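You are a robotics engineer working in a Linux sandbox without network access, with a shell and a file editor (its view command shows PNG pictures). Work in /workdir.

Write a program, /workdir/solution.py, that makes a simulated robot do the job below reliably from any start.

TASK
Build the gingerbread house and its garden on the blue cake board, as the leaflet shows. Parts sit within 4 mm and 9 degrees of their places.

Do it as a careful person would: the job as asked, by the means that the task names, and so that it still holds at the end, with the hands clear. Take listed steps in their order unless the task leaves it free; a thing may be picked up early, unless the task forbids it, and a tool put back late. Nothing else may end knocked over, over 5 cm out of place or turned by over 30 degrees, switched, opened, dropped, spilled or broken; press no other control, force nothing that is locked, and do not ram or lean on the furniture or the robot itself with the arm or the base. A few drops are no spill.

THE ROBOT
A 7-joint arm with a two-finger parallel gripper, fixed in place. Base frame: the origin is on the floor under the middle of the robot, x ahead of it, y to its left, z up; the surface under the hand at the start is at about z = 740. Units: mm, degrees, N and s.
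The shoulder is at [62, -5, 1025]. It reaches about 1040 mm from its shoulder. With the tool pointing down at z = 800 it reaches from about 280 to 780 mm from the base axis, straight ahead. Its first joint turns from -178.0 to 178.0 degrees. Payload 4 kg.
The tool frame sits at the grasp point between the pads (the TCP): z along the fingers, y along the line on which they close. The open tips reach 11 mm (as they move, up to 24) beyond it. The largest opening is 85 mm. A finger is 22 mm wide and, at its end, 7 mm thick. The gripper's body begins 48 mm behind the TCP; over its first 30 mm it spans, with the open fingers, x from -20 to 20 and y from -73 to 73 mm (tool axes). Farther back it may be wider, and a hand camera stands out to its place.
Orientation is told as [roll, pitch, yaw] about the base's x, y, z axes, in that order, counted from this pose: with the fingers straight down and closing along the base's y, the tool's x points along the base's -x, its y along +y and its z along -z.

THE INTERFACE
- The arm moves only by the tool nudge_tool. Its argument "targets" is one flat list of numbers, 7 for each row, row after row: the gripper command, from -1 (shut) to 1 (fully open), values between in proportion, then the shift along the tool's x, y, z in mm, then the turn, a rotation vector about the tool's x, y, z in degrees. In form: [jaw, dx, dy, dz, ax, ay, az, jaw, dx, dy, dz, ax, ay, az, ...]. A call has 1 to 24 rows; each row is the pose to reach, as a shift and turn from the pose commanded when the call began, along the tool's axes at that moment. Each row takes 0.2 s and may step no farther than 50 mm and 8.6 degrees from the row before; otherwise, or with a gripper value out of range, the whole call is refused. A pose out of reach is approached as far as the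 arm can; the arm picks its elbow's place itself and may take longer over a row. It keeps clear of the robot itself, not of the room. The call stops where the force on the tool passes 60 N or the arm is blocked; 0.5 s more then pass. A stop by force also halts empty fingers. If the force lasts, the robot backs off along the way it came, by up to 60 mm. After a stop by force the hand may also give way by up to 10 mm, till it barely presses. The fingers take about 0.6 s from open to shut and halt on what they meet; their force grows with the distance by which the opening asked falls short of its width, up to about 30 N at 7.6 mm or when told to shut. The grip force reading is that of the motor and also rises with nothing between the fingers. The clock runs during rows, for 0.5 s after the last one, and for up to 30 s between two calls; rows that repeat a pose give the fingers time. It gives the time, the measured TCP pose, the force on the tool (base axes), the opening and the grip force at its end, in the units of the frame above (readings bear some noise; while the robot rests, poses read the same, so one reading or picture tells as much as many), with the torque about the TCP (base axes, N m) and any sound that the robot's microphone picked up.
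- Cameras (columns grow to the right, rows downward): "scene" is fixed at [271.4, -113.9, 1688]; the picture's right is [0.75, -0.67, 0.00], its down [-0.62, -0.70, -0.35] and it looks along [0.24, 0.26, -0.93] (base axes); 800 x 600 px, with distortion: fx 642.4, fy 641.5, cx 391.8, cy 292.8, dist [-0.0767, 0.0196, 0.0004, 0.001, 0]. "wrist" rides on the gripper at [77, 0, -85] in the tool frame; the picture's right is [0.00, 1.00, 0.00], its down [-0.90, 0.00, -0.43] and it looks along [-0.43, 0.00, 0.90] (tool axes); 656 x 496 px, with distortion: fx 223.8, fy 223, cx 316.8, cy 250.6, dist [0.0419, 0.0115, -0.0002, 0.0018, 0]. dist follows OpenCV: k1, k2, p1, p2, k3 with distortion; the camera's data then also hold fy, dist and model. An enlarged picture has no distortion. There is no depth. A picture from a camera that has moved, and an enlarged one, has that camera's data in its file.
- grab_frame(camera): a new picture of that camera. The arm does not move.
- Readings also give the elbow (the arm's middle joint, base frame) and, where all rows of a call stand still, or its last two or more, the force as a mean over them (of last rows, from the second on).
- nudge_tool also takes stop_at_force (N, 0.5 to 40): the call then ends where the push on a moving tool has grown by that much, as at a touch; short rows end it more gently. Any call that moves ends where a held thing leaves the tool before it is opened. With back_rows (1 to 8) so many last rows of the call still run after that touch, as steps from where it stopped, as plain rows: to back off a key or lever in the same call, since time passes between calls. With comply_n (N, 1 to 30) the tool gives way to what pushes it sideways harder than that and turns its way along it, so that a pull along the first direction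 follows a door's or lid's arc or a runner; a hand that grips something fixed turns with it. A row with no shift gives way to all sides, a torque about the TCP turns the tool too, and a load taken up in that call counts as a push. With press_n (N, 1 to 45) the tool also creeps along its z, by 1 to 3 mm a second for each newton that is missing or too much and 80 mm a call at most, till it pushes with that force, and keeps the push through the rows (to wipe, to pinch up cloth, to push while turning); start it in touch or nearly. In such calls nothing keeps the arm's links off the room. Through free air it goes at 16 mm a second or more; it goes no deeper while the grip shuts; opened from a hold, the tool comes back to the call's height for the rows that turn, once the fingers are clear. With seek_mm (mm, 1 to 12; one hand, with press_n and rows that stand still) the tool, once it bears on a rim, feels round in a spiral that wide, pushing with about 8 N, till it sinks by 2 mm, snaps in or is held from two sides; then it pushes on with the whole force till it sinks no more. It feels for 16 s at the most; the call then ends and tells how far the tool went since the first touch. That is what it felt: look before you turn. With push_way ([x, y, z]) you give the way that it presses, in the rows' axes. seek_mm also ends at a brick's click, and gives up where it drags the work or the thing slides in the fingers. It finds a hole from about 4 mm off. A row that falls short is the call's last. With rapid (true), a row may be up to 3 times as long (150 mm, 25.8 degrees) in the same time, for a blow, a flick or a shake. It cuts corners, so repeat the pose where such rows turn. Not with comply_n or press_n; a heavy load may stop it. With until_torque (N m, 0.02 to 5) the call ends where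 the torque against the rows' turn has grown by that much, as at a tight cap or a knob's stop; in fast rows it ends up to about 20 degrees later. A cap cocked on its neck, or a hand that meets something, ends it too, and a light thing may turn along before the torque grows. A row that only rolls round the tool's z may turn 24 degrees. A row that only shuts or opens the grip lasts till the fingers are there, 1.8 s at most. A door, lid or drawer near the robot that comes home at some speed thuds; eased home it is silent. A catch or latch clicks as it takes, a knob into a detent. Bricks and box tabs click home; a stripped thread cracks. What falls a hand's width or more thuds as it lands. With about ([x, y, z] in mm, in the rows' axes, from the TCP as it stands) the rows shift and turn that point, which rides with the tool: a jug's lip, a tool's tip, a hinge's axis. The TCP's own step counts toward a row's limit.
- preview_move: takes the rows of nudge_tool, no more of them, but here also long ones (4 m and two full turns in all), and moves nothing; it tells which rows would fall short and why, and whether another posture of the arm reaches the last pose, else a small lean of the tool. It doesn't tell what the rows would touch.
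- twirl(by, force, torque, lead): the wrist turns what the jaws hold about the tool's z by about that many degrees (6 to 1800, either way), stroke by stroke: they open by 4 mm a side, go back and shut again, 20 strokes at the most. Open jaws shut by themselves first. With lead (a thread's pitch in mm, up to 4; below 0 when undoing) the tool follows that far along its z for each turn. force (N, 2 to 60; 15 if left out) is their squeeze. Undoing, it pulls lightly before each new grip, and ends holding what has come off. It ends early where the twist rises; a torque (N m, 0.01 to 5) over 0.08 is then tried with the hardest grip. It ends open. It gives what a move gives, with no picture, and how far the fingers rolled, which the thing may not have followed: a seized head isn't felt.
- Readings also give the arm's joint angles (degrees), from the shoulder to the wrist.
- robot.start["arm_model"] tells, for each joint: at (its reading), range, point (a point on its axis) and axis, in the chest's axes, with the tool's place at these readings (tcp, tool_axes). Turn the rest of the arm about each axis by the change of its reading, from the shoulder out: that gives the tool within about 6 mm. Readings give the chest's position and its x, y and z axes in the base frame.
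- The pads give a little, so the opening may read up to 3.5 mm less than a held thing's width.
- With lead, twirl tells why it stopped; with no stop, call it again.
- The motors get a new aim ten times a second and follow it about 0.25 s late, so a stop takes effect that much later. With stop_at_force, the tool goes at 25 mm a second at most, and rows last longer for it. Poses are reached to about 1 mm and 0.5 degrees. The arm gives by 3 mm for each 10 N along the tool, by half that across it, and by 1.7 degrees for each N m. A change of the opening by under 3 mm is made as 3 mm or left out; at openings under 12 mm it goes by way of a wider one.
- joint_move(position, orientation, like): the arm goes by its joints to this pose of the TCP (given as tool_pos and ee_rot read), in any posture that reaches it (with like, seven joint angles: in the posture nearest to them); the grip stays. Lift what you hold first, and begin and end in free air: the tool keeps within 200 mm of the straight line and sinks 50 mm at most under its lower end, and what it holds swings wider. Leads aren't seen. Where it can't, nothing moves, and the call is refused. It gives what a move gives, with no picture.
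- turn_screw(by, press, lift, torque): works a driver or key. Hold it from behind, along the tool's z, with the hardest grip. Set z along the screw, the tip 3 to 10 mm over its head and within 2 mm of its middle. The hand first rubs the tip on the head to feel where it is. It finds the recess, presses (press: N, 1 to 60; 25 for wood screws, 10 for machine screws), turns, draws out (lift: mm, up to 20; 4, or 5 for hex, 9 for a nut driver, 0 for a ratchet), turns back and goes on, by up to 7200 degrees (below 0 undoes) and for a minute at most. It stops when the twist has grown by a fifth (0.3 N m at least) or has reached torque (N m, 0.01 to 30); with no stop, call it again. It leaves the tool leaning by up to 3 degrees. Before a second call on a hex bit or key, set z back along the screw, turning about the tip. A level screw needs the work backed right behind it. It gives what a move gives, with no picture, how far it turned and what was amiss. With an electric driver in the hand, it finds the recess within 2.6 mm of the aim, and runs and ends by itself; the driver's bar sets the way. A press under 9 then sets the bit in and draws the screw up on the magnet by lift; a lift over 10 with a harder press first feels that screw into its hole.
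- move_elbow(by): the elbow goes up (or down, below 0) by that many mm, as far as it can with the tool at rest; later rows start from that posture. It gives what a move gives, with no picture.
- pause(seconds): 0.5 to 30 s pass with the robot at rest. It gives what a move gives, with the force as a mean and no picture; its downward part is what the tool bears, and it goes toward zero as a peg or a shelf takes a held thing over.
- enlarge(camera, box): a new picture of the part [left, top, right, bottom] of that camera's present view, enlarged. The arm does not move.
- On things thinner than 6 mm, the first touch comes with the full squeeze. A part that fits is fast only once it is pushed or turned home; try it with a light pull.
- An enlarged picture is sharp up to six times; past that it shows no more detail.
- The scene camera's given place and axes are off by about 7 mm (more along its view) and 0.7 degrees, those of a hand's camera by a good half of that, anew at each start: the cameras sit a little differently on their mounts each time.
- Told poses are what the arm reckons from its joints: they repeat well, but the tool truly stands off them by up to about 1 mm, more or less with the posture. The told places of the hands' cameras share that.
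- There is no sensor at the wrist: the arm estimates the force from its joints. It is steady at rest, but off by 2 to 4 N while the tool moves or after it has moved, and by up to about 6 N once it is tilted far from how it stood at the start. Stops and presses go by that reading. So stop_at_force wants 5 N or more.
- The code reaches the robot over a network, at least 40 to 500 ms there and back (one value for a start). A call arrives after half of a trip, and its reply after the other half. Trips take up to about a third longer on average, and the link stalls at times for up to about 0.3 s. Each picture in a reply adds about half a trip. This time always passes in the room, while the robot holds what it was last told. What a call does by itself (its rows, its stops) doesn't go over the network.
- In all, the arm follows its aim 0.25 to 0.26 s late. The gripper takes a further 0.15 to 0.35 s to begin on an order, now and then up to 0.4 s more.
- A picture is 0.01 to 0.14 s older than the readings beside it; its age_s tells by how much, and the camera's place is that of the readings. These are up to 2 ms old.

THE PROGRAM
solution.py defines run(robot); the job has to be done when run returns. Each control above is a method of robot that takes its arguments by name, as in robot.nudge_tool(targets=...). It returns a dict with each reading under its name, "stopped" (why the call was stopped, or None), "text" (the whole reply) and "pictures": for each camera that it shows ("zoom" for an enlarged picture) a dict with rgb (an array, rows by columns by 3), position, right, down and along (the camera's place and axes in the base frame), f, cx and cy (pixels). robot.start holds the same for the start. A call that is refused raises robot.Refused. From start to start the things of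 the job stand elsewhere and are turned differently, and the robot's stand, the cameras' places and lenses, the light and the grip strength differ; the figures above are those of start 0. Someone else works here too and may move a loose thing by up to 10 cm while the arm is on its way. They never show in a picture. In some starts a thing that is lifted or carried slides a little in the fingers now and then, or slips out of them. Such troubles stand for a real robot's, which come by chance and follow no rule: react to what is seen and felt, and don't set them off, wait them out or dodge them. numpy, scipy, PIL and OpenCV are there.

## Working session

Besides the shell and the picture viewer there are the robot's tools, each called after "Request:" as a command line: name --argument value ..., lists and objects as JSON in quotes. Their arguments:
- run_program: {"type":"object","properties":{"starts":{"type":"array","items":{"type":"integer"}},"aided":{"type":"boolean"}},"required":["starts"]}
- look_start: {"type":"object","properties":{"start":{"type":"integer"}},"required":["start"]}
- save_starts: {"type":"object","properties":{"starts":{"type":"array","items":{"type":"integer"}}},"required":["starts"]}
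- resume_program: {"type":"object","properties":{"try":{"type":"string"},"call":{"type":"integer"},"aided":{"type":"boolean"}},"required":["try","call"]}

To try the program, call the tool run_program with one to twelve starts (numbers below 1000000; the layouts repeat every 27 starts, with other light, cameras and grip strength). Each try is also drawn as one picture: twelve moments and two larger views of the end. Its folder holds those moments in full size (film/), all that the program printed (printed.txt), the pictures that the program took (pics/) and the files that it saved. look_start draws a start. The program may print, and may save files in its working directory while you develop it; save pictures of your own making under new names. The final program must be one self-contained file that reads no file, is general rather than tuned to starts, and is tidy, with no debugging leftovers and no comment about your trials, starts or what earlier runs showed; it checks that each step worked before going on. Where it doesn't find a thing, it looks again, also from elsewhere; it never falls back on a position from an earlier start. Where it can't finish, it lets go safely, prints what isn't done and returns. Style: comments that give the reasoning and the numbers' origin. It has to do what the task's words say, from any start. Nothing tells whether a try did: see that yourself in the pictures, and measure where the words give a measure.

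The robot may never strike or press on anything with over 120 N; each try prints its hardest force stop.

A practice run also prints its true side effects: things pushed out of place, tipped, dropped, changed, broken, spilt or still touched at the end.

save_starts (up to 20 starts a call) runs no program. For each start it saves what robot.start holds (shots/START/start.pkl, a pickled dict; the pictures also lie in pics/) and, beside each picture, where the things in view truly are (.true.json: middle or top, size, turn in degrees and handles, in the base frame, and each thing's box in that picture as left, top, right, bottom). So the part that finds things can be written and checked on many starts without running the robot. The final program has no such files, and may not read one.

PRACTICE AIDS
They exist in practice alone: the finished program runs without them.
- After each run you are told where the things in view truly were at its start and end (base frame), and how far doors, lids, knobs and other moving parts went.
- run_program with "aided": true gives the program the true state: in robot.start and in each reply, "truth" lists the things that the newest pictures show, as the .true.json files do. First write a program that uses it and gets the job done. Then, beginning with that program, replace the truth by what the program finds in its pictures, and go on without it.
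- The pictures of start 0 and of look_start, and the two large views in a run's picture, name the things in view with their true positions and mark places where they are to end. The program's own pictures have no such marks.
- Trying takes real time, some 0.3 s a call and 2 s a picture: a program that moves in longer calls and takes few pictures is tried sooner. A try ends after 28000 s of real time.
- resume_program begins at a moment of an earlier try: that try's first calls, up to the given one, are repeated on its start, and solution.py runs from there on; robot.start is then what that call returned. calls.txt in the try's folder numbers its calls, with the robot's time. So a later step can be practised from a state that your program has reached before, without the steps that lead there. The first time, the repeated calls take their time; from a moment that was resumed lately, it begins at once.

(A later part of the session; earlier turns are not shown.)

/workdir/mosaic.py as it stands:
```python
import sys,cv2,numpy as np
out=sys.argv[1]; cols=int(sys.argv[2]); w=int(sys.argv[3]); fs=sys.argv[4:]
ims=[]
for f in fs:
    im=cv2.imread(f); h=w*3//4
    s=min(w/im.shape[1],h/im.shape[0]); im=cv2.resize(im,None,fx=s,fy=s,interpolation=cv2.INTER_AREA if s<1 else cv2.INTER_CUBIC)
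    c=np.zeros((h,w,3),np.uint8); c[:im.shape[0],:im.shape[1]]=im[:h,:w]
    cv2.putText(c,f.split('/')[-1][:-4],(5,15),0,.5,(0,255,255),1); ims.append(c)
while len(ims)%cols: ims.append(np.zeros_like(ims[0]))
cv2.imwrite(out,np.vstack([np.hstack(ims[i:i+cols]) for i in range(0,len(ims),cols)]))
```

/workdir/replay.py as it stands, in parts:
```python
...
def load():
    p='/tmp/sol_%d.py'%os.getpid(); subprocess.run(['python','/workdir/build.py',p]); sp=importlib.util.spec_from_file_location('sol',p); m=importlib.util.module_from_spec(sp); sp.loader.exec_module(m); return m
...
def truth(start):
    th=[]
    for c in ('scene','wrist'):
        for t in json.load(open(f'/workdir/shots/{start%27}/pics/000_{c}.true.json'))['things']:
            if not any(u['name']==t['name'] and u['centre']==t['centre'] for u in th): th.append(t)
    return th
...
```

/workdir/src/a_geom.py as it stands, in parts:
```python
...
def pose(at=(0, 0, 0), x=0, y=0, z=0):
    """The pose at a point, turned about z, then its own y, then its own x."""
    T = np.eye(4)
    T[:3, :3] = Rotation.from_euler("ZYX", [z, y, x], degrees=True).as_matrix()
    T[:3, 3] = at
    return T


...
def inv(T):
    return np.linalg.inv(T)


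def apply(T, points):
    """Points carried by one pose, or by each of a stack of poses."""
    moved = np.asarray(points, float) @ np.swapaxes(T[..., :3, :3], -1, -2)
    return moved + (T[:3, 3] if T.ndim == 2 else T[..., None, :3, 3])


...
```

```bash
cd /workdir && cat src/i_builder.py src/z_dev.py; cat replay.py build.py
```

```text
from h_planner import *  # DEV

# ------------------------------------------------------------------ building

TOUCH = 8.0        # N; the force reading itself wanders by up to 4 N while the arm moves
TRIES = 9          # moves and setbacks allowed for one part


class Builder:
    def __init__(self, robot):
        self.arm = Arm(robot)
        self.bench = Bench(self.arm)
        self.finder, self.planner = Finder(self.bench), Planner(self.bench)

    def take(self, part, grip):
        """Check on a part from just before it, and pick it up."""
        arm, bench = self.arm, self.bench
        arm.asked = grip.wide
        bench.travel(part.T @ grip.T @ STANDOFF)
        view = bench.look(bounds(part.solid, part.T, 15))
        seen = self.finder.confirm(part, view)
        log("take", true_off(part, part.T))  # DEV
        show("take " + part.name, [view], [(part.solid, part.T)])  # DEV
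        if not seen:
            part.base = None
            raise Setback("it isn't where it was")
        tool = part.T @ grip.T
        bench.grip, part.base = grip, None
        arm.follow([tool @ STANDOFF @ pose(15 * Z), tool], 10, stop_at_force=TOUCH)
        if not arm.pinch(grip.width, grip.contact.steps):
            raise Setback("the fingers didn't close on it")
        bench.held = part
        bench.gripped = bench.in_hand = inv(arm.T) @ part.T

    def target(self, part, move):
        """Where the part is to go. If it has to fit other parts, it follows them as they stand, 55 mm up."""
        place = move.place
        if move.base is self.bench.board and part.guides:
            offsets = [apply(inv(move.base.T) @ g.T, 55 * Z) - apply(g.goal, 55 * Z) for g in part.guides]
            place = shifted(place, np.mean(offsets, 0).clip(-2.5, 2.5) * part.follows)
        return move.base.T @ place

    def aim(self, part, move, height):
        """The tool's pose that has the held part so high over its place."""
        return shifted(self.target(part, move), height * Z) @ inv(self.bench.in_hand)

    def sight(self, part, move):
        """Measure the held part and its place in one picture, so that the camera's errors cancel."""
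        bench, finder = self.bench, self.finder
        place = move.base.T @ move.place
        view = bench.look(np.r_[bounds(part.solid, place, 25), bounds(part.solid, self.arm.T @ bench.in_hand)])
        if not finder.check_hold(view):
            show("put " + part.name, [view], [], bench)  # DEV
            raise Setback("it doesn't sit in the fingers as it did")
        if move.base is bench.board:
            if not finder.check_board(view, place):
                raise Setback("the board isn't where it was")
            for guide in part.guides:
                finder.confirm(guide, view, (0.7, 0.25, 0.2, 0.25, 0.2, 0.25), 0.8)
        show("put " + part.name, [view], [(BOARD, bench.board.T)] + [(p.solid, p.T) for p in part.guides], bench)  # DEV

    def put(self, part, move):
        """Bring the held part down on its place, looking on the way, and see how it stands there."""
        arm, bench = self.arm, self.bench
        high, low = part.kind.stages
        bench.travel(self.aim(part, move, high))
        self.sight(part, move)
        heights = [high - 2, low]
        for _ in range(3):
            arm.follow([self.aim(part, move, h) for h in heights], 10, stop_at_force=TOUCH)
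            self.sight(part, move)
            distance, turn = apart(arm.T @ bench.in_hand, shifted(self.target(part, move), low * Z))
            log("off by", distance, turn)  # DEV
            if distance < 2 and turn < 2:
                break
            heights = [low]
        entry = self.planner.entry(part, self.target(part, move)) if move.base is bench.board else []
        try:
            arm.follow([self.aim(part, move, low - 1), *entry, self.aim(part, move, 0.3)], 6, stop_at_force=TOUCH)
        except Setback:
            # A touch this near to the seat is only the part arriving there.
            if apart(arm.T, self.aim(part, move, 0))[0] > 2:
                raise
        part.T = arm.T @ bench.in_hand
        log("seated", *part.kind.error(part.T, move.base.T @ move.place))  # DEV
        self.let_go()
        self.finder.study(part, [bench.look(bounds(part.solid, part.T, 25))])
        log("left", *part.kind.error(part.T, move.base.T @ move.place), true_err(part, bench))  # DEV

    def let_go(self):
        arm, bench = self.arm, self.bench
        arm.jaw(bench.grip.wide)
        bench.held = bench.grip = None
        arm.follow([arm.aim @ STANDOFF], 15)

    def recover(self):
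        """After a setback: get the hand clear, and see how things stand."""
        arm, bench = self.arm, self.bench
        if bench.held:
            arm.send([arm.aim])
            # With something between the pads the squeeze stays at 2 N or more.
            if arm.squeeze < 0.8:
                bench.held.last, bench.held.T = arm.T @ bench.in_hand, None
                self.let_go()
        elif bench.grip:
            self.let_go()
        self.finder.take_stock()

    def advance(self, part):
        """Make the next move with a part that isn't known to be in its place."""
        bench = self.bench
        if not bench.held:
            if part.T is None:
                self.finder.seek(part)
            if part.base is not part.holder:
                self.finder.study(part)
        if not bench.in_place(part):
            move = self.planner.plan(part)
            # A grip that has been tried is a little less welcome the next time.
            self.planner.failures[part, move.grip] += 1
            if not bench.held:
                self.take(part, move.grip)
            self.put(part, move)
        part.base = bench.board if bench.in_place(part) else None

    def undone(self):
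        bench = self.bench
        return [p for p in bench.parts if p.base is not bench.board or not bench.in_place(p)]

    def survey(self):
        for attempt in range(3):
            try:
                return self.finder.survey()
            except Setback as trouble:
                log("SETBACK survey", trouble)  # DEV
                if attempt == 2:
                    raise
                print(f"looking again: {trouble}")

    def build(self):
        """Work through the leaflet's steps, always on the first part that isn't in its place.
        The job is done when a last look from above, with the hand clear, finds none."""
        self.survey()
        if MODE == "survey": return survey_only(self)  # DEV
        tries, shaken = collections.Counter(), False
        while True:
            part = self.bench.held or next(iter(self.undone()), None)
            tries[part] += 1
            if tries[part] > TRIES:
                raise Setback("too many setbacks")
            try:
                if shaken or part is None:
                    self.recover()
                    shaken = False
                    if not self.undone():
                        return
                    part = self.bench.held or self.undone()[0]
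                self.advance(part)
            except Setback as trouble:
                print(f"{part.name if part else 'last look'}: {trouble}")
                log("SETBACK", part and part.name, trouble)  # DEV
                shaken = True

    def give_up(self):
        """Put down what is in the hand, if need be just where it is, and move the hand up."""
        arm, bench = self.arm, self.bench
        if bench.held:
            with contextlib.suppress(Setback):
                self.put(bench.held, self.planner.aside(bench.held))
        if bench.held:
            lowest = apply(arm.T, bench.moving_points())[:, 2].min()
            with contextlib.suppress(Setback):
                arm.follow([shifted(arm.aim, (TABLE_TOP - lowest) * Z)], 6, stop_at_force=TOUCH)
        with contextlib.suppress(Setback):
            if bench.grip:
                self.let_go()
            arm.follow([arm.chain.drawn_in(shifted(arm.aim, 80 * Z))])


def run(robot):
    robot = Tape(robot) if type(robot).__name__ not in ("Replay", "Fake") else robot  # DEV
    builder = Builder(robot)
    _state["builder"], _state["bench"] = builder, builder.bench  # DEV
    try:
        builder.build()
        print("All parts are in their places.")
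    except Setback as trouble:
        builder.give_up()
        print(f"Stopped: {trouble}. Not in place: {', '.join(p.name for p in builder.undone())}.")
import json, time, os
_t0=time.process_time(); _state={'t':0,'n':0,'dir':'.'}
def _fmt(a):
    if type(a).__name__=='Fit':
        if a.T is None: return 'none'
        e=Rotation.from_matrix(a.T[:3,:3]).as_euler('ZYX',degrees=True)
        return 'q%.2f/%.2f n%d at %s ypr %s'%(a.quality,a.weakest,a.count,np.round(a.T[:3,3],1),np.round(e,1))
    if isinstance(a,dict) and 'tool_pos' in a:
        _state['t']=a['t']; return '%s %s o%s g%s F%s q%s %s %s'%(a['tool_pos'],a['ee_rot'],a['opening'],a['grasp_force'],a['force'],[round(x) for x in a['joint angles']],a.get('stopped') or '',a.get('heard') or '')
    if isinstance(a,np.ndarray): return str(np.round(a,2))
    if isinstance(a,(float,np.floating)): return '%.2f'%a
    return str(a)
def log(*a):
    np.set_printoptions(suppress=True,linewidth=200)
    s=' '.join(_fmt(x) for x in a)
    with open(_state['dir']+'/log.txt','a') as f: print('[%.0f/%.0f]'%(_state['t'],time.process_time()-_t0),s,file=f)
def record(view,picture,arm):
    _state['n']+=1; view.n=_state['n']; known=_state.setdefault('known',[]); b=_state.get('bench')
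    for t in _truth():
        same=[k for k in known if k['name']==t['name']]; d=[np.linalg.norm(np.subtract(k['centre'],t['centre'])) for k in same]
        if b.held and _is(b.held,t) and np.linalg.norm(apply(arm.T@b.in_hand,b.held.solid.middle)-t['centre'])<25: continue
        if not same or min(d)>2.5 or abs(same[int(np.argmin(d))]['tilt']-t['tilt'])>4:
            if same and _state['n']>7: log('MOVED',t['name'],t['centre'],t['yaw'],t['tilt'],'pic',_state['n'])
            known.insert(0,t)
def _truth():
    t=_state.get('truth') or []
    return t.get('things',[]) if isinstance(t,dict) else t
def _is(part,t): return part.name.replace('left ','').replace('right ','') in t['name']
def true_err(part,bench):
    B=[t for t in _truth() if 'board' in t['name']]; c=[t for t in _truth() if _is(part,t)]
    if not B or not c: return ''
    B=pose((*B[0]['centre'][:2],BOARD_TOP),z=heading(bench.board.T)); g=apply(part.goal,part.solid.middle)
    t=min(c,key=lambda t:np.linalg.norm(apply(B,g)-t['centre']))
    return 'TRUE %s tilt %s'%(np.round(apply(inv(B),t['centre'])-g,1),t['tilt'])
def true_off(part,T):
    c=[t for t in _truth() if _is(part,t)]
    if not c: return ''
    t=min(c,key=lambda t:np.linalg.norm(apply(T,part.solid.middle)-t['centre']))
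    return 'true-est %s tilt %s/%.0f yaw %s/%.0f'%(np.round(apply(inv(T),t['centre'])-part.solid.middle,1),t['tilt'],angle(T[:3,2],Z),t['yaw'],heading(T))
def show(tag,views,items,bench=None):
    if not _state.get('show'): return
    for v in views:
        im=np.ascontiguousarray((255*(v.rgb[...,::-1]/255)**.75).astype(np.uint8))
        sets=[(s,T,v,[x for i,x in enumerate(items) if i!=j],(0,255,0)) for j,(s,T) in enumerate(items)]
        if bench is not None and bench.held:
            b=copy.copy(v); b.screens=v.screens[:1]; sets.append((*bench.screens(v.T@inv(bench.arm.camera))[1],b,items,(255,0,255)))
        for s,T,w,o,c in sets:
            if np.linalg.norm(v.project(apply(T,s.middle))-v.size/2)>2000: continue
            e=Edges(s,T,w,o)
            for uv,r in zip(v.project(apply(T,e.p)),e.rim):
                if r or c[0]: cv2.circle(im,tuple(int(x) for x in np.round(uv*8)),6,c if r else (255,255,0),-1,cv2.LINE_AA,3)
        cv2.imwrite(_state['dir']+'/%03d_%s.jpg'%(v.n,tag.replace(' ','_')),im)
def _plain(x):
    if isinstance(x,dict): return {k:_plain(v) for k,v in x.items() if k not in ('rgb','text')}
    if isinstance(x,(list,tuple)): return [_plain(v) for v in x]
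    if isinstance(x,np.ndarray): return x.tolist()
    return x
class Tape:
    def __init__(s,robot):
        s.r=robot; s.start=robot.start; s.Refused=robot.Refused; s.f=open('tape.txt','w'); print(json.dumps(_plain(robot.start)),file=s.f)
    def __getattr__(s,name):
        def call(**kw):
            try: r=getattr(s.r,name)(**kw)
            except s.Refused as ex:
                print(json.dumps((name,str(ex))),file=s.f,flush=True); raise
            print(json.dumps((name,_plain(r))),file=s.f,flush=True); _state['truth']=r.get('truth') or _state.get('truth'); return r
        return call
MODE='survey'
def survey_only(B):
    import pickle
    b=B.bench
    for p in b.parts:
        if p.base is None:
            try:
                if p.T is None: B.finder.seek(p)
                B.finder.study(p)
            except Setback as e: print(p.name,e)
    pickle.dump({t.name:(t.T,t.base and t.base.name) for t in b.things},open(_state['dir']+'/state.pkl','wb'))
import sys,pickle,os,glob,subprocess,importlib.util,traceback,json,numpy as np
def load():
    p='/tmp/sol_%d.py'%os.getpid(); subprocess.run(['python','/workdir/build.py',p]); sp=importlib.util.spec_from_file_location('sol',p); m=importlib.util.module_from_spec(sp); sp.loader.exec_module(m); return m
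class End(BaseException): pass
class Replay:
    replay=True
    class Refused(Exception): pass
    def __init__(s,d,limit=10**9):
        s.f=open(d+'/tape.txt'); s.n=0; s.limit=limit
        s.pics=sorted(glob.glob(d+'/pics/*.png'),key=lambda p:int(os.path.basename(p).split('_')[0]))
        s.start=s.fill(json.loads(s.f.readline()))
    def fill(s,r):
        import cv2
        for cam,p in (r.get('pictures') or {}).items():
            f=next((f for f in s.pics if f.endswith('_'+cam+'.png')),None)
            if f is None: raise End('pictures ended')
            s.pics.remove(f)
            for k in ('position','right','down','along','dist'):
                if k in p: p[k]=np.array(p[k])
            p['rgb']=np.ascontiguousarray(cv2.imread(f)[...,::-1])
        return r
    def __getattr__(s,name):
        def call(**kw):
            l=s.f.readline()
            if not l: raise End('tape ended')
            n,r=json.loads(l)
            s.n+=1
            if s.n>s.limit: raise End('limit')
            if n!=name: raise End('diverged at call %d: %s vs %s'%(s.n,name,n))
            if isinstance(r,str): raise s.Refused(r)
            s.m._state['truth']=r.get('truth') or s.m._state.get('truth')
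            return s.fill(r)
        return call
def truth(start):
    th=[]
    for c in ('scene','wrist'):
        for t in json.load(open(f'/workdir/shots/{start%27}/pics/000_{c}.true.json'))['things']:
            if not any(u['name']==t['name'] and u['centre']==t['centre'] for u in th): th.append(t)
    return th
def replay(d,show=True,limit=10**9,m=None):
    m=m or load(); o=d+'/re'; os.makedirs(o,exist_ok=True)
    for f in glob.glob(o+'/*'): os.remove(f)
    m._state.update(dir=o,show=show,n=0)
    Replay.m=m
    try: m.run(Replay(d,limit))
    except End as e: print(e)
    return m
if __name__=='__main__': replay(sys.argv[1].rstrip('/'),limit=int(sys.argv[2]) if len(sys.argv)>2 else 10**9)
import sys,glob,re
final='final' in sys.argv
out=[]
for f in sorted(glob.glob('/workdir/src/*.py')):
    if f.endswith('z_dev.py') and final: continue
    L=[l for l in open(f).read().split('\n') if not (l.rstrip().endswith('# DEV') and (final or re.match(r'from \w+ import \*',l)))]
    out.append('\n'.join(L).strip('\n'))
open(sys.argv[-1] if sys.argv[-1].endswith('.py') and len(sys.argv)>1 else '/workdir/solution.py','w').write('\n\n\n'.join(out)+'\n')
```

```bash
cd /workdir && for n in 28 31 35 36 37 39 40 41 42 44 45 47; do cp runs/023_start$n/state.pkl dev/state$((n%27)).pkl; echo "== $n"; grep -v "   arm" runs/023_start$n/log.txt | grep -E "study|search|SETBACK" | cut -c1-200; done
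```

```text
== 28
[48/20] search yellow lollipop q0.79/0.60 n335 at [451.  496.3 762.7] ypr [-65.3  70.5  -0.4]
[66/20] study yellow lollipop q0.83/0.75 n212 at [450.5 493.5 762.6] ypr [115.1 -70.   -0.2] true-est [-1.6 -1.9 -1. ] tilt 70/70 yaw 25.0/115
== 31
[62/20] search left fence q0.72/0.56 n97 at [888.8 424.6 723.5] ypr [-121.4  -22.     6.5]
[62/22] search right fence q0.39/0.32 n100 at [787.8 362.9 810.6] ypr [-135.9   22.1    4.9]
[86/24] search right fence q0.72/0.41 n47 at [386.1  79.9 750. ] ypr [-168.9   14.6    7.4]
[98/25] study right fence q0.20/0.14 n111 at [386.5  79.8 749.7] ypr [-169.2   14.4    4.5] true-est [  5.2 -20.9   3.2] tilt 0/15 yaw -92.0/-169
[98/26] search right fence q0.94/0.40 n123 at [372.4 100.1 750.2] ypr [-92.3   1.1   1.5]
== 35
[51/19] search yellow lollipop q0.72/0.24 n452 at [665.  133.1 752.8] ypr [-25.2  77.6 -39.6]
[66/20] study yellow lollipop q0.88/0.36 n192 at [662.1 134.6 751.8] ypr [-165.   -79.6    0.2] true-est [-0.5  0.5 -0.8] tilt 80/80 yaw -80.0/-165
== 36
[52/18] search yellow lollipop q0.79/0.72 n336 at [487.3 462.5 763. ] ypr [-79.6  68.5   6.9]
[68/19] study yellow lollipop q0.82/0.28 n196 at [487.3 461.3 761.6] ypr [ 93.  -69.8   1.8] true-est [-0.5 -0.6 -0.6] tilt 70/70 yaw 5.0/93
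== 37
[57/20] search chimney q0.93/0.88 n262 at [578.8 463.3 754.1] ypr [118.4  -0.1  94.7]
[57/22] search yellow lollipop q0.84/0.48 n307 at [537.8 423.7 759.4] ypr [-64.4  74.1 -16.7]
[57/24] search left fence q0.93/0.92 n29 at [372.  217.8 753.3] ypr [136.1   2.6  13.1]
[78/25] study chimney q0.96/0.88 n207 at [578.1 463.  751.6] ypr [118.1   0.5  89.9] true-est [-0.1 -0.6  0.9] tilt 90/90 yaw 118.0/118
[84/25] study yellow lollipop q0.85/0.65 n210 at [534.3 423.  762.4] ypr [132.8 -72.8  -0.8] true-est [-1.  -0.8  0.7] tilt 73/73 yaw 42.0/133
[92/26] study left fence q0.29/0.00 n120 at [373.  221.2 752. ] ypr [132.5   4.7   5.8] true-est [-11.7  -2.5  -3.2] tilt 0/7 yaw -45.0/133
[92/27] search left fence q0.98/0.85 n117 at [382.2 216.  751.2] ypr [135.1  -0.2  -0.8]
== 39
[51/22] search chimney q0.37/0.22 n239 at [739.  325.2 788.8] ypr [-28.6  11.6  17.2]
[76/24] search chimney q0.90/0.75 n357 at [639.4  89.4 745.8] ypr [-55.5  13.6  -9.2]
[82/25] study chimney q0.97/0.92 n187 at [639.6  88.7 746. ] ypr [-55.5  14.   -9.8] true-est [-1.9  0.8 -0.8] tilt 17/17 yaw -55.0/-55
== 40
[48/20] search red lollipop q0.85/0.61 n281 at [701.8  89.5 752.2] ypr [-107.2   80.5  -55.8]
[64/20] study red lollipop q0.80/0.29 n204 at [700.3  89.7 751.3] ypr [128.8 -81.9  -0.8] true-est [-0.3  0.4  1.5] tilt 80/82 yaw 37.0/129
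== 41
[52/22] search chimney q0.33/0.10 n311 at [839.9 182.8 782.9] ypr [-114.4   26.7    2.4]
[52/24] search yellow lollipop q0.76/0.61 n349 at [716.6  56.9 752.7] ypr [ -92.8   84.7 -153.9]
[78/26] search chimney q0.36/0.07 n123 at [833.7  66.9 757.4] ypr [ 3.5 10.2 15.2]
[88/26] study yellow lollipop q0.81/0.44 n204 at [717.6  60.1 751.1] ypr [  61.1  -84.8 -179.4] true-est [-0.3 -0.2 -1.4] tilt 95/95 yaw 152.0/61
== 42
[50/19] search yellow lollipop q0.39/0.20 n327 at [522.9 487.3 749.7] ypr [  41.6   77.  -162.5]
[72/20] search yellow lollipop q0.79/0.58 n335 at [517.3 484.6 753. ] ypr [ -78.5   82.5 -105. ]
[81/21] study yellow lollipop q0.87/0.36 n199 at [519.9 486.4 748.4] ypr [ 26.3 -87.7 179.9] true-est [ 2.7  0.1 -0.7] tilt 91/92 yaw 116.0/26
== 44
[58/22] search chimney q0.30/0.00 n156 at [451.  664.7 788.3] ypr [ 47.6 -11.9  70.5]
[58/24] search red lollipop q0.85/0.31 n230 at [523.7 480.4 750.3] ypr [ -74.3   78.1 -126.9]
[58/26] search yellow lollipop q0.82/0.51 n343 at [503.4 420.3 766.2] ypr [74.  81.7 44.1]
[86/28] search chimney q0.34/0.22 n145 at [539.1 544.7 805.5] ypr [119.7  73.   73.8]
[95/29] study red lollipop q0.78/0.69 n193 at [521.8 481.4 751.8] ypr [  51.7  -86.4 -178.9] true-est [-1.3  0.2 -0.3] tilt 94/94 yaw 143.0/52
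[100/29] study yellow lollipop q0.87/0.86 n200 at [508.4 423.4 763.4] ypr [-150.1  -86.8   -0.9] true-est [-2. -0. -3.] tilt 87/87 yaw 119.0/-150
== 45
[59/20] search yellow lollipop q0.74/0.47 n301 at [660.  133.4 752.9] ypr [95.1 75.1 -7.8]
[77/21] study yellow lollipop q0.88/0.44 n188 at [660.4 133.7 752.6] ypr [-76.2 -80.1  -3.4] true-est [-0.6 -0.5 -0.7] tilt 80/80 yaw 60.0/-76
== 47
[56/22] search right roof q0.45/0.14 n595 at [568.   81.  750.6] ypr [-5.1 11.   0.5]
[56/25] search left fence q0.61/0.35 n390 at [585.2 103.9 756.8] ypr [-86.7   2.1  95.8]
[56/27] search right fence q0.68/0.44 n132 at [585.4  59.1 749.9] ypr [-92.3 -14.2  93.5]
[84/29] search right roof q0.71/0.00 n35 at [584.   76.7 736.5] ypr [176.8  -2.9   3.5]
[92/29] study right roof q0.47/0.10 n132 at [580.8  77.2 735.2] ypr [177.3  -6.2   4.1] true-est [13.9 -2.5 13. ] tilt 0/7 yaw 0.0/177
[92/30] search right roof q0.62/0.00 n148 at [570.6  30.6 750.2] ypr [-180.     1.1    0.1]
[98/31] study left fence q0.55/0.27 n160 at [586.9 101.1 757.8] ypr [-92.6  -5.1  94.9] true-est [ 27.4  20.4 153.1] tilt 0/95 yaw -90.0/-93
[98/32] search left fence q0.33/0.17 n110 at [563.6  95.9 744.9] ypr [139.9  -1.5  82.6]
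[112/33] study left fence q0.40/0.23 n282 at [587.  102.7 754.8] ypr [-90.4  -5.2  90.8] true-est [ 22.8  11.6 155.1] tilt 0/91 yaw -90.0/-90
[112/35] search left fence q0.25/0.15 n203 at [566.  101.2 755.6] ypr [159.3  -0.3 106.9]
[120/35] study right fence q0.00/0.00 n0 at [586.4  62.  750.3] ypr [-90.4 -16.2  91.7] true-est [-13.7  25.4 154.2] tilt 0/92 yaw -90.0/-90
[120/36] search right fence q0.44/0.42 n27 at [571.9 110.3 756.1] ypr [17.2 -1.4 85.6]
[129/37] study right fence q0.00/0.00 n0 at [587.2  60.4 749.9] ypr [-93.2 -13.9  95. ] true-est [ -7.6  33.7 154.2] tilt 0/95 yaw -90.0/-93
[129/38] search right fence q0.50/0.25 n29 at [575.4 113.6 746.9] ypr [-17.2   3.9  85.6]
```

```bash
cd /workdir && cat dev/plantest.py
```

```text
import sys,time; sys.path.insert(0,'/workdir')
from replay import *
m=load(); m._state['dir']='/tmp'
class Fake:
    Refused=Exception
    def __init__(s,n): s.start=pickle.load(open(f'/workdir/shots/{n}/start.pkl','rb'))
def setup(n):
    B=m.Builder(Fake(n)); b=B.bench; T=truth(n); f=f'/workdir/dev/state{n}.pkl'
    if os.path.exists(f):
        st=pickle.load(open(f,'rb')); by={t.name:t for t in b.things}
        for t in b.things: t.T,t.base=st[t.name][0],by.get(st[t.name][1])
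        return B
    g=lambda k:[np.array(t['centre'][:2]) for t in T if k in t['name']]
    bt=[t for t in T if 'board' in t['name']][0]
    b.board.T=m.pose((*bt['centre'][:2],m.BOARD_TOP),z=bt['yaw'])
    hd=lambda d:np.degrees(np.arctan2(d[1],d[0]))
    c=g('forked')[0]; b.slotted.T=m.pose((*c,750),z=hd(g('door')[0]-c))
    r=g('roof'); fe=np.mean(g('fence'),0); r.sort(key=lambda p:np.linalg.norm(p-fe))
    b.flat.T=m.pose((*r[0],750),z=hd(r[1]-fe))@m.pose((35,0,0))
    x=m.apply(m.inv(b.flat.T),b.board.T[:3,3])
    b.leaflet.T=b.flat.T@m.pose((max(200,x[0]+170),x[1],-10),z=-90)
    for p in b.parts: p.T,p.base=p.holder.T@p.rest,p.holder
    return B
def test(n,only=None):
    B=setup(n); b=B.bench; out=[]; t0=time.time()
    for p in b.parts:
        if only is None or any(o in p.name for o in only):
          s=''
          for k in range(3):
            try:
                if p.T is None: s+='LOST'; break
                mv=B.planner.plan(p); c=m._state['cost']
            except m.Setback as e: s+='FAIL'; break
            s+='%.0f'%c+('' if mv.base is b.board else '>')
            tool=p.T@mv.grip.T; p.T=mv.base.T@mv.place
            if mv.base is b.board: break
          out.append(s)
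        p.T,p.base=b.board.T@p.goal,b.board
    print('%2d'%n,'*' if os.path.exists(f'/workdir/dev/state{n}.pkl') else ' ',' '.join('%4s'%o for o in out),' %.0fs'%(time.time()-t0),flush=True)
if __name__=='__main__':
    only=[a for a in sys.argv[1:] if not a.isdigit()] or None
    for n in [int(a) for a in sys.argv[1:] if a.isdigit()] or range(27): test(n,only)
```

```bash
cd /workdir && for n in 31 47; do echo "== $n"; grep -v "   arm" runs/023_start$n/log.txt | head -30| cut -c1-160; done; (python replay.py runs/023_start47; python replay.py runs/023_start31; ls runs/023_start47/re runs/023_start31/re)
```

```text
== 31
[20/5] board q0.88/0.84 n5410 at [588.9 319.5 753.3] ypr [-90.4  -0.   -0. ]
[20/7] slotted holder q0.81/0.65 n1768 at [521.6 543.1 750.2] ypr [ 2.4 -0.   0. ]
[20/9] flat holder q0.56/0.29 n1533 at [535.2  92.1 750.1] ypr [177.7   0.   -0. ]
[62/10] calibrated q0.96/0.90 n1348 at [587.1 318.9 753.2] ypr [-90.3   0.   -0. ] [-1.05 -1.32  3.84 -0.17  0.15 -0.04]
[62/11] calibrated q0.96/0.90 n1353 at [587.  318.9 753.2] ypr [-90.3   0.   -0. ] [-0.02 -0.03  0.03 -0.    0.01 -0.  ]
[62/12] calibrated q0.86/0.82 n12319 at [587.5 319.5 752.9] ypr [-90.3  -0.   -0. ] [-0.26 -0.82 -1.51 -0.1  -0.05  0.05]
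[62/14] calibrated q0.86/0.82 n12327 at [587.5 319.5 752.9] ypr [-90.3  -0.   -0. ] [-0.   -0.01 -0.   -0.   -0.    0.  ]
[62/15] slotted holder q0.81/0.64 n1771 at [521.2 543.6 750.5] ypr [ 2.5 -0.   0. ]
[62/15] flat holder q0.57/0.29 n1537 at [534.6  92.9 750.2] ypr [177.7   0.   -0. ]
[62/15] confirm window gable q0.97/0.91 n210 at [612.  548.3 750.1] ypr [92.4  0.  -0.3]
[62/15] confirm door gable q0.84/0.63 n291 at [657.2 550.4 750. ] ypr [92.4 -0.  -0.3]
[62/16] confirm left side piece q0.89/0.83 n144 at [386.2 538.3 750.1] ypr [93.  -0.  -0.1]
[62/16] confirm right side piece q0.95/0.24 n127 at [431.2 540.3 750. ] ypr [92.3 -0.  -0.1]
[62/16] confirm left roof q0.81/0.65 n622 at [569.6  91.6 750.3] ypr [177.7   0.   -0.5]
[62/16] confirm right roof q0.72/0.24 n501 at [477.5  95.3 750.2] ypr [177.7   0.   -0.3]
[62/16] confirm chimney q0.00/0.00 n0 at [399.7  98.3 750. ] ypr [-92.3   0.    0. ]
[62/17] confirm forked tree half q0.89/0.76 n195 at [521.4 544.2 750. ] ypr [92.1 -0.  -0.4]
[62/17] confirm pointed tree half q0.87/0.60 n197 at [566.3 545.8 750. ] ypr [91.7 -0.  -0.2]
[62/17] confirm red lollipop q0.00/0.00 n0 at [401.6 144.3 806.5] ypr [177.7   0.    0. ]
[62/17] confirm yellow lollipop q0.00/0.00 n0 at [397.9  52.3 806.5] ypr [177.7   0.    0. ]
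[62/17] confirm figure q0.82/0.72 n201 at [475.2 542.  750.1] ypr [92.9 -0.   0.7]
[62/17] confirm left fence q0.00/0.00 n130 at [674.6  87.2 750. ] ypr [-92.3  -0.    0. ]
[62/17] confirm right fence q0.16/0.00 n162 at [633.6  88.9 750. ] ypr [-92.5   0.   -0. ]
[62/20] search left fence q0.72/0.56 n97 at [888.8 424.6 723.5] ypr [-121.4  -22.     6.5]
[62/22] search right fence q0.39/0.32 n100 at [787.8 362.9 810.6] ypr [-135.9   22.1    4.9]
[86/24] search right fence q0.72/0.41 n47 at [386.1  79.9 750. ] ypr [-168.9   14.6    7.4]
[98/25] study right fence q0.20/0.14 n111 at [386.5  79.8 749.7] ypr [-169.2   14.4    4.5] true-est [  5.2 -20.9   3.2] tilt 0/15 yaw -92.0/-169
[98/26] search right fence q0.94/0.40 n123 at [372.4 100.1 750.2] ypr [-92.3   1.1   1.5]
== 47
[16/6] board q0.85/0.65 n5477 at [597.1 310.5 752.7] ypr [-93.1  -0.   -0. ]
[16/8] slotted holder q0.78/0.67 n1760 at [498.7 544.6 749.8] ypr [2.7 0.  0. ]
[16/9] flat holder q0.34/0.03 n921 at [444.5  82.9 749.9] ypr [179.  -0.  -0.]
[56/11] calibrated q0.96/0.90 n1409 at [588.6 309.1 753.1] ypr [-92.8  -0.    0. ] [-2.9   9.24 -5.7   0.2   0.17 -0.33]
[56/11] calibrated q0.96/0.90 n1385 at [588.5 309.1 753.1] ypr [-92.7  -0.    0. ] [-0.03  0.1  -0.04  0.01  0.01 -0.01]
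[56/13] calibrated q0.87/0.80 n12412 at [588.9 309.8 752.9] ypr [-92.8  -0.   -0. ] [-0.3  -0.49 -1.51 -0.06 -0.05  0.05]
[56/14] calibrated q0.87/0.80 n12433 at [588.9 309.8 752.9] ypr [-92.8  -0.   -0. ] [ 0.  0. -0.  0. -0.  0.]
[56/15] slotted holder q0.77/0.64 n1764 at [490.6 543.2 750.6] ypr [ 3.1 -0.   0. ]
[56/17] flat holder q0.28/0.04 n178 at [331.9  48.7 750. ] ypr [-175.6   -0.     0. ]
[56/17] confirm window gable q0.97/0.91 n208 at [581.3 549.  750.1] ypr [93.   0.  -0.3]
[56/17] confirm door gable q0.83/0.58 n301 at [626.7 551.4 750. ] ypr [92.9 -0.  -0.4]
[56/17] confirm left side piece q0.81/0.51 n154 at [355.6 536.5 750. ] ypr [93.3 -0.   0. ]
[56/17] confirm right side piece q0.98/0.96 n126 at [400.6 539.  750. ] ypr [93.1 -0.  -0.1]
[56/18] confirm left roof q0.63/0.18 n494 at [478.6  81.1 750.3] ypr [179.9   0.   -0.2]
[56/18] confirm right roof q0.00/0.00 n19 at [387.5  84.  750. ] ypr [179.   0.  -0.]
[56/18] confirm chimney q0.00/0.00 n0 at [309.5  85.4 750. ] ypr [-91.   0.   0.]
[56/18] confirm forked tree half q0.93/0.84 n220 at [490.2 543.8 750. ] ypr [93. -0.  0.]
[56/18] confirm pointed tree half q0.87/0.68 n205 at [536.1 546.1 750. ] ypr [91.9 -0.  -0.6]
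[56/18] confirm red lollipop q0.00/0.00 n0 at [310.4 131.4 806.5] ypr [179.   0.   0.]
[56/18] confirm yellow lollipop q0.00/0.00 n0 at [308.7  39.4 806.5] ypr [179.   0.   0.]
[56/18] confirm figure q0.74/0.59 n196 at [445.2 540.9 750. ] ypr [93.  -0.   0.2]
[56/18] confirm left fence q0.33/0.00 n126 at [582.   80.2 750. ] ypr [-90.6   0.    0.1]
[56/19] confirm right fence q0.49/0.19 n184 at [546.1  80.1 750. ] ypr [-90.2   0.    0.2]
[56/22] search right roof q0.45/0.14 n595 at [568.   81.  750.6] ypr [-5.1 11.   0.5]
[56/25] search left fence q0.61/0.35 n390 at [585.2 103.9 756.8] ypr [-86.7   2.1  95.8]
[56/27] search right fence q0.68/0.44 n132 at [585.4  59.1 749.9] ypr [-92.3 -14.2  93.5]
[84/29] search right roof q0.71/0.00 n35 at [584.   76.7 736.5] ypr [176.8  -2.9   3.5]
[92/29] study right roof q0.47/0.10 n132 at [580.8  77.2 735.2] ypr [177.3  -6.2   4.1] true-est [13.9 -2.5 13. ] tilt 0/7 yaw 0.0/177
[92/30] search right roof q0.62/0.00 n148 at [570.6  30.6 750.2] ypr [-180.     1.1    0.1]
[98/31] study left fence q0.55/0.27 n160 at [586.9 101.1 757.8] ypr [-92.6  -5.1  94.9] true-est [ 27.4  20.4 153.1] tilt 0/95 yaw -90.0/-93
left fence it isn't where it was
right fence it isn't where it was
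All parts are in their places.
left fence there is no place to look from
All parts are in their places.
runs/023_start31/re:
001_overview.jpg
001_stock.jpg
002_overview.jpg
002_stock.jpg
003_overview.jpg
003_stock.jpg
004_stock.jpg
005_stock.jpg
006_stock.jpg
007_stock.jpg
011_study_right_fence.jpg
012_study_right_fence.jpg
log.txt
state.pkl

runs/023_start47/re:
001_overview.jpg
001_stock.jpg
002_overview.jpg
002_stock.jpg
003_overview.jpg
003_stock.jpg
004_stock.jpg
005_stock.jpg
006_stock.jpg
007_stock.jpg
011_study_right_roof.jpg
012_study_right_roof.jpg
013_study_left_fence.jpg
014_study_left_fence.jpg
015_study_left_fence.jpg
016_study_left_fence.jpg
017_study_right_fence.jpg
018_study_right_fence.jpg
019_study_right_fence.jpg
020_study_right_fence.jpg
log.txt
state.pkl
```

```bash
cd /workdir && python mosaic.py /tmp/m.jpg 3 650 runs/023_start31/re/00[123]_overview.jpg runs/023_start47/re/00[123]_overview.jpg
```

```text
(no output)
```

View /tmp/m.jpg

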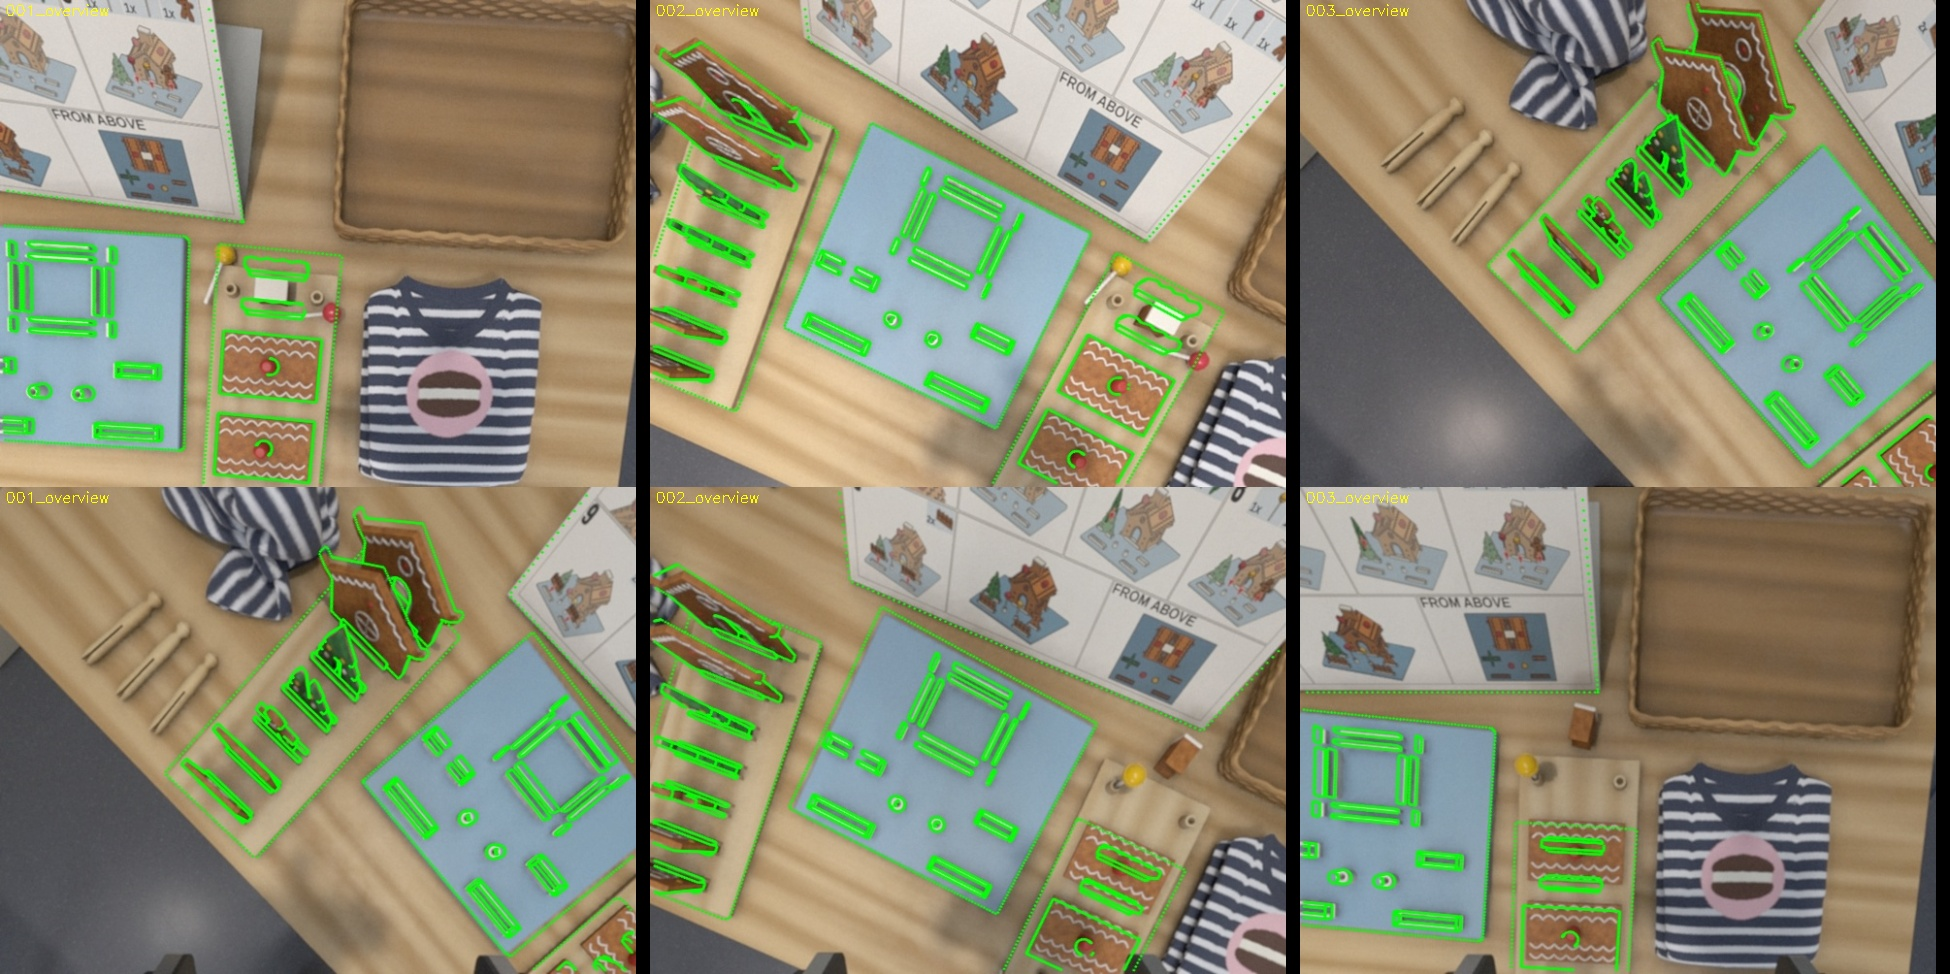

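```bash
cd /workdir && python - <<'E'
from replay import *
m=load()
for n in range(27):
    T=truth(n); bt=[t for t in T if 'board' in t['name']][0]
    B=m.pose((*bt['centre'][:2],740),z=bt['yaw'])
    s='%2d board %s yaw %d '%(n,bt['centre'][:2],bt['yaw'])
    for k in ('chimney','red lol','yellow lol'):
        c=[t for t in T if k in t['name']]
        s+=' | %s'%k[:3]+(' none' if not c else ' %s t%d'%(np.round(m.apply(m.inv(B),c[0]['centre'])).astype(int),c[0]['tilt']))
    print(s)
print([t['name'] for t in truth(20)])
E
python replay.py runs/023_start41 >/dev/null; python replay.py runs/023_start44 >/dev/null; ls runs/023_start41/re runs/023_start44/re; ls runs/023_start41/pics
```

```text
 0 board [528.0, 159.0] yaw -86  | chi [225 112  11] t90 | red [256  36  18] t80 | yel [187  58  44] t3
 1 board [206.0, 498.0] yaw 50  | chi [ 131 -236   28] t0 | red [ 125 -284   44] t3 | yel [ 165 -171   13] t70
 2 board [508.0, 214.0] yaw 10  | chi [  98 -253   28] t0 | red [  88 -300   44] t3 | yel [ 107 -209   44] t3
 3 board [293.0, 503.0] yaw -46  | chi [214 140  28] t0 | red [261 138  44] t3 | yel [169 140  44] t3
 4 board [587.0, 319.0] yaw -90  | chi [230  60  28] t0 | red [270  40  17] t80 | yel [166  78  13] t96
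 5 board [399.0, 557.0] yaw 129  | chi [-197 -135   18] t0 | red [-268  -99   44] t3 | yel [-207  -89   17] t80
 6 board [578.0, 207.0] yaw -88  | chi [227  62  28] t0 | red [275  59  44] t3 | yel [182  66  44] t3
 7 board [263.0, 485.0] yaw -143  | chi [-199  199   28] t0 | red [-204  246   44] t3 | yel [-194  154   44] t3
 8 board [532.0, 266.0] yaw -92  | chi [230 124  28] t0 | red [278 125  44] t3 | yel [134 113   7] t80
 9 board [319.0, 552.0] yaw -43  | chi [236  74  28] t0 | red [283  71  44] t3 | yel [169  63  13] t70
10 board [334.0, 502.0] yaw -44  | chi [209 160  11] t90 | red [286 101  44] t3 | yel [178  85  15] t73
11 board [529.0, 258.0] yaw -86  | chi [224  41  28] t0 | red [272  37  44] t3 | yel [180  46  44] t3
12 board [421.0, 309.0] yaw 179  | chi [-227  216   23] t17 | red [-181  272   44] t3 | yel [-181  179   44] t3
13 board [475.0, 269.0] yaw 7  | chi [ 143 -256   28] t0 | red [ 191 -188    8] t80 | yel [ 150 -212   44] t3
14 board [583.0, 222.0] yaw -91  | chi [233  87  28] t0 | red [283  98  44] t3 | yel [181 126  13] t95
15 board [293.0, 524.0] yaw -43  | chi [234  62  28] t0 | red [281  60  44] t3 | yel [183 105  12] t91
16 board [537.0, 121.0] yaw -88  | chi [234 121  28] t0 | red [282 119  44] t3 | yel [189 123  44] t3
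17 board [238.0, 464.0] yaw 38  | chi [ 222 -224   18] t0 | red [ 212 -167   12] t94 | yel [ 163 -194   20] t87
18 board [460.0, 249.0] yaw -91  | chi [215 142  28] t0 | red [263 142  44] t3 | yel [134 206   8] t80
19 board [461.0, 259.0] yaw 97  | chi [-248 -158   28] t0 | red [-296 -151   44] t3 | yel [-204 -165   44] t3
20 board [588.0, 310.0] yaw -93  | chi [225 129  16] t90 | red [ 178 -203   17] t78 | yel [180  70  44] t3
21 board [317.0, 463.0] yaw -49  | chi [206 211  28] t0 | red [254 213  44] t3 | yel [161 210  44] t3
22 board [528.0, 169.0] yaw 5  | chi [  93 -245   28] t0 | red [  86 -292   44] t3 | yel [  76 -111   25] t129
23 board [489.0, 215.0] yaw -92  | chi [220  97  28] t0 | red [268  97  44] t3 | yel [175  97  44] t3
24 board [253.0, 566.0] yaw -128  | chi [-89 252  28] t0 | red [-122  174    8] t80 | yel [-80 170  12] t92
25 board [461.0, 269.0] yaw 173  | chi [-156  207   28] t0 | red [-160  255   44] t3 | yel [-153  163   44] t3
26 board [541.0, 258.0] yaw -84  | chi [236  83  28] t0 | red [284  77  44] t3 | yel [191  89  44] t3
['blue cake board', 'gingerbread window gable', 'gingerbread door gable', 'gingerbread side piece', 'gingerbread side piece', 'gingerbread roof piece', 'gingerbread roof piece', 'gingerbread chimney', 'forked tree half', 'pointed tree half', 'gingerbread figure', 'red lollipop', 'yellow lollipop', 'gingerbread fence', 'gingerbread fence', 'flat holder']
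runs/023_start41/re:
001_overview.jpg
001_stock.jpg
002_overview.jpg
002_stock.jpg
003_overview.jpg
003_stock.jpg
004_stock.jpg
005_stock.jpg
006_stock.jpg
007_stock.jpg
011_study_yellow_lollipop.jpg
012_study_yellow_lollipop.jpg
log.txt
state.pkl

runs/023_start44/re:
001_overview.jpg
001_stock.jpg
002_overview.jpg
002_stock.jpg
003_overview.jpg
003_stock.jpg
004_stock.jpg
005_stock.jpg
006_stock.jpg
007_stock.jpg
011_study_red_lollipop.jpg
012_study_red_lollipop.jpg
013_study_yellow_lollipop.jpg
014_study_yellow_lollipop.jpg
log.txt
state.pkl
000_scene.json
000_scene.png
000_wrist.json
000_wrist.png
006_zoom.json
006_zoom.png
008_zoom.json
008_zoom.png
011_zoom.json
011_zoom.png
014_zoom.json
014_zoom.png
016_zoom.json
016_zoom.png
021_zoom.json
021_zoom.png
025_zoom.json
025_zoom.png
028_zoom.json
028_zoom.png
030_zoom.json
030_zoom.png
033_zoom.json
033_zoom.png
036_zoom.json
036_zoom.png
038_zoom.json
038_zoom.png
```

```bash
cd /workdir && grep -v "   arm" runs/023_start41/log.txt | grep -E "chimney|flat"; python mosaic.py /tmp/m.jpg 3 650 runs/023_start41/re/00[123]_stock.jpg runs/023_start44/re/00[123]_stock.jpg;  python mosaic.py /tmp/m2.jpg 3 650 runs/023_start41/pics/0{28,30,33}_zoom.png $(ls runs/023_start44/pics/*zoom.png | sed -n 8,10p)
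```

```text
[19/9] flat holder q0.61/0.48 n1663 at [543.2  -5.1 749.9] ypr [-3. -0.  0.]
[52/15] flat holder q0.61/0.48 n1668 at [545.1  -9.8 750.3] ypr [-3.2 -0.   0. ]
[52/17] confirm chimney q0.12/0.00 n241 at [680.4 -17.6 750.1] ypr [86.9  0.   0. ]
[52/22] search chimney q0.33/0.10 n311 at [839.9 182.8 782.9] ypr [-114.4   26.7    2.4]
[78/26] search chimney q0.36/0.07 n123 at [833.7  66.9 757.4] ypr [ 3.5 10.2 15.2]
```

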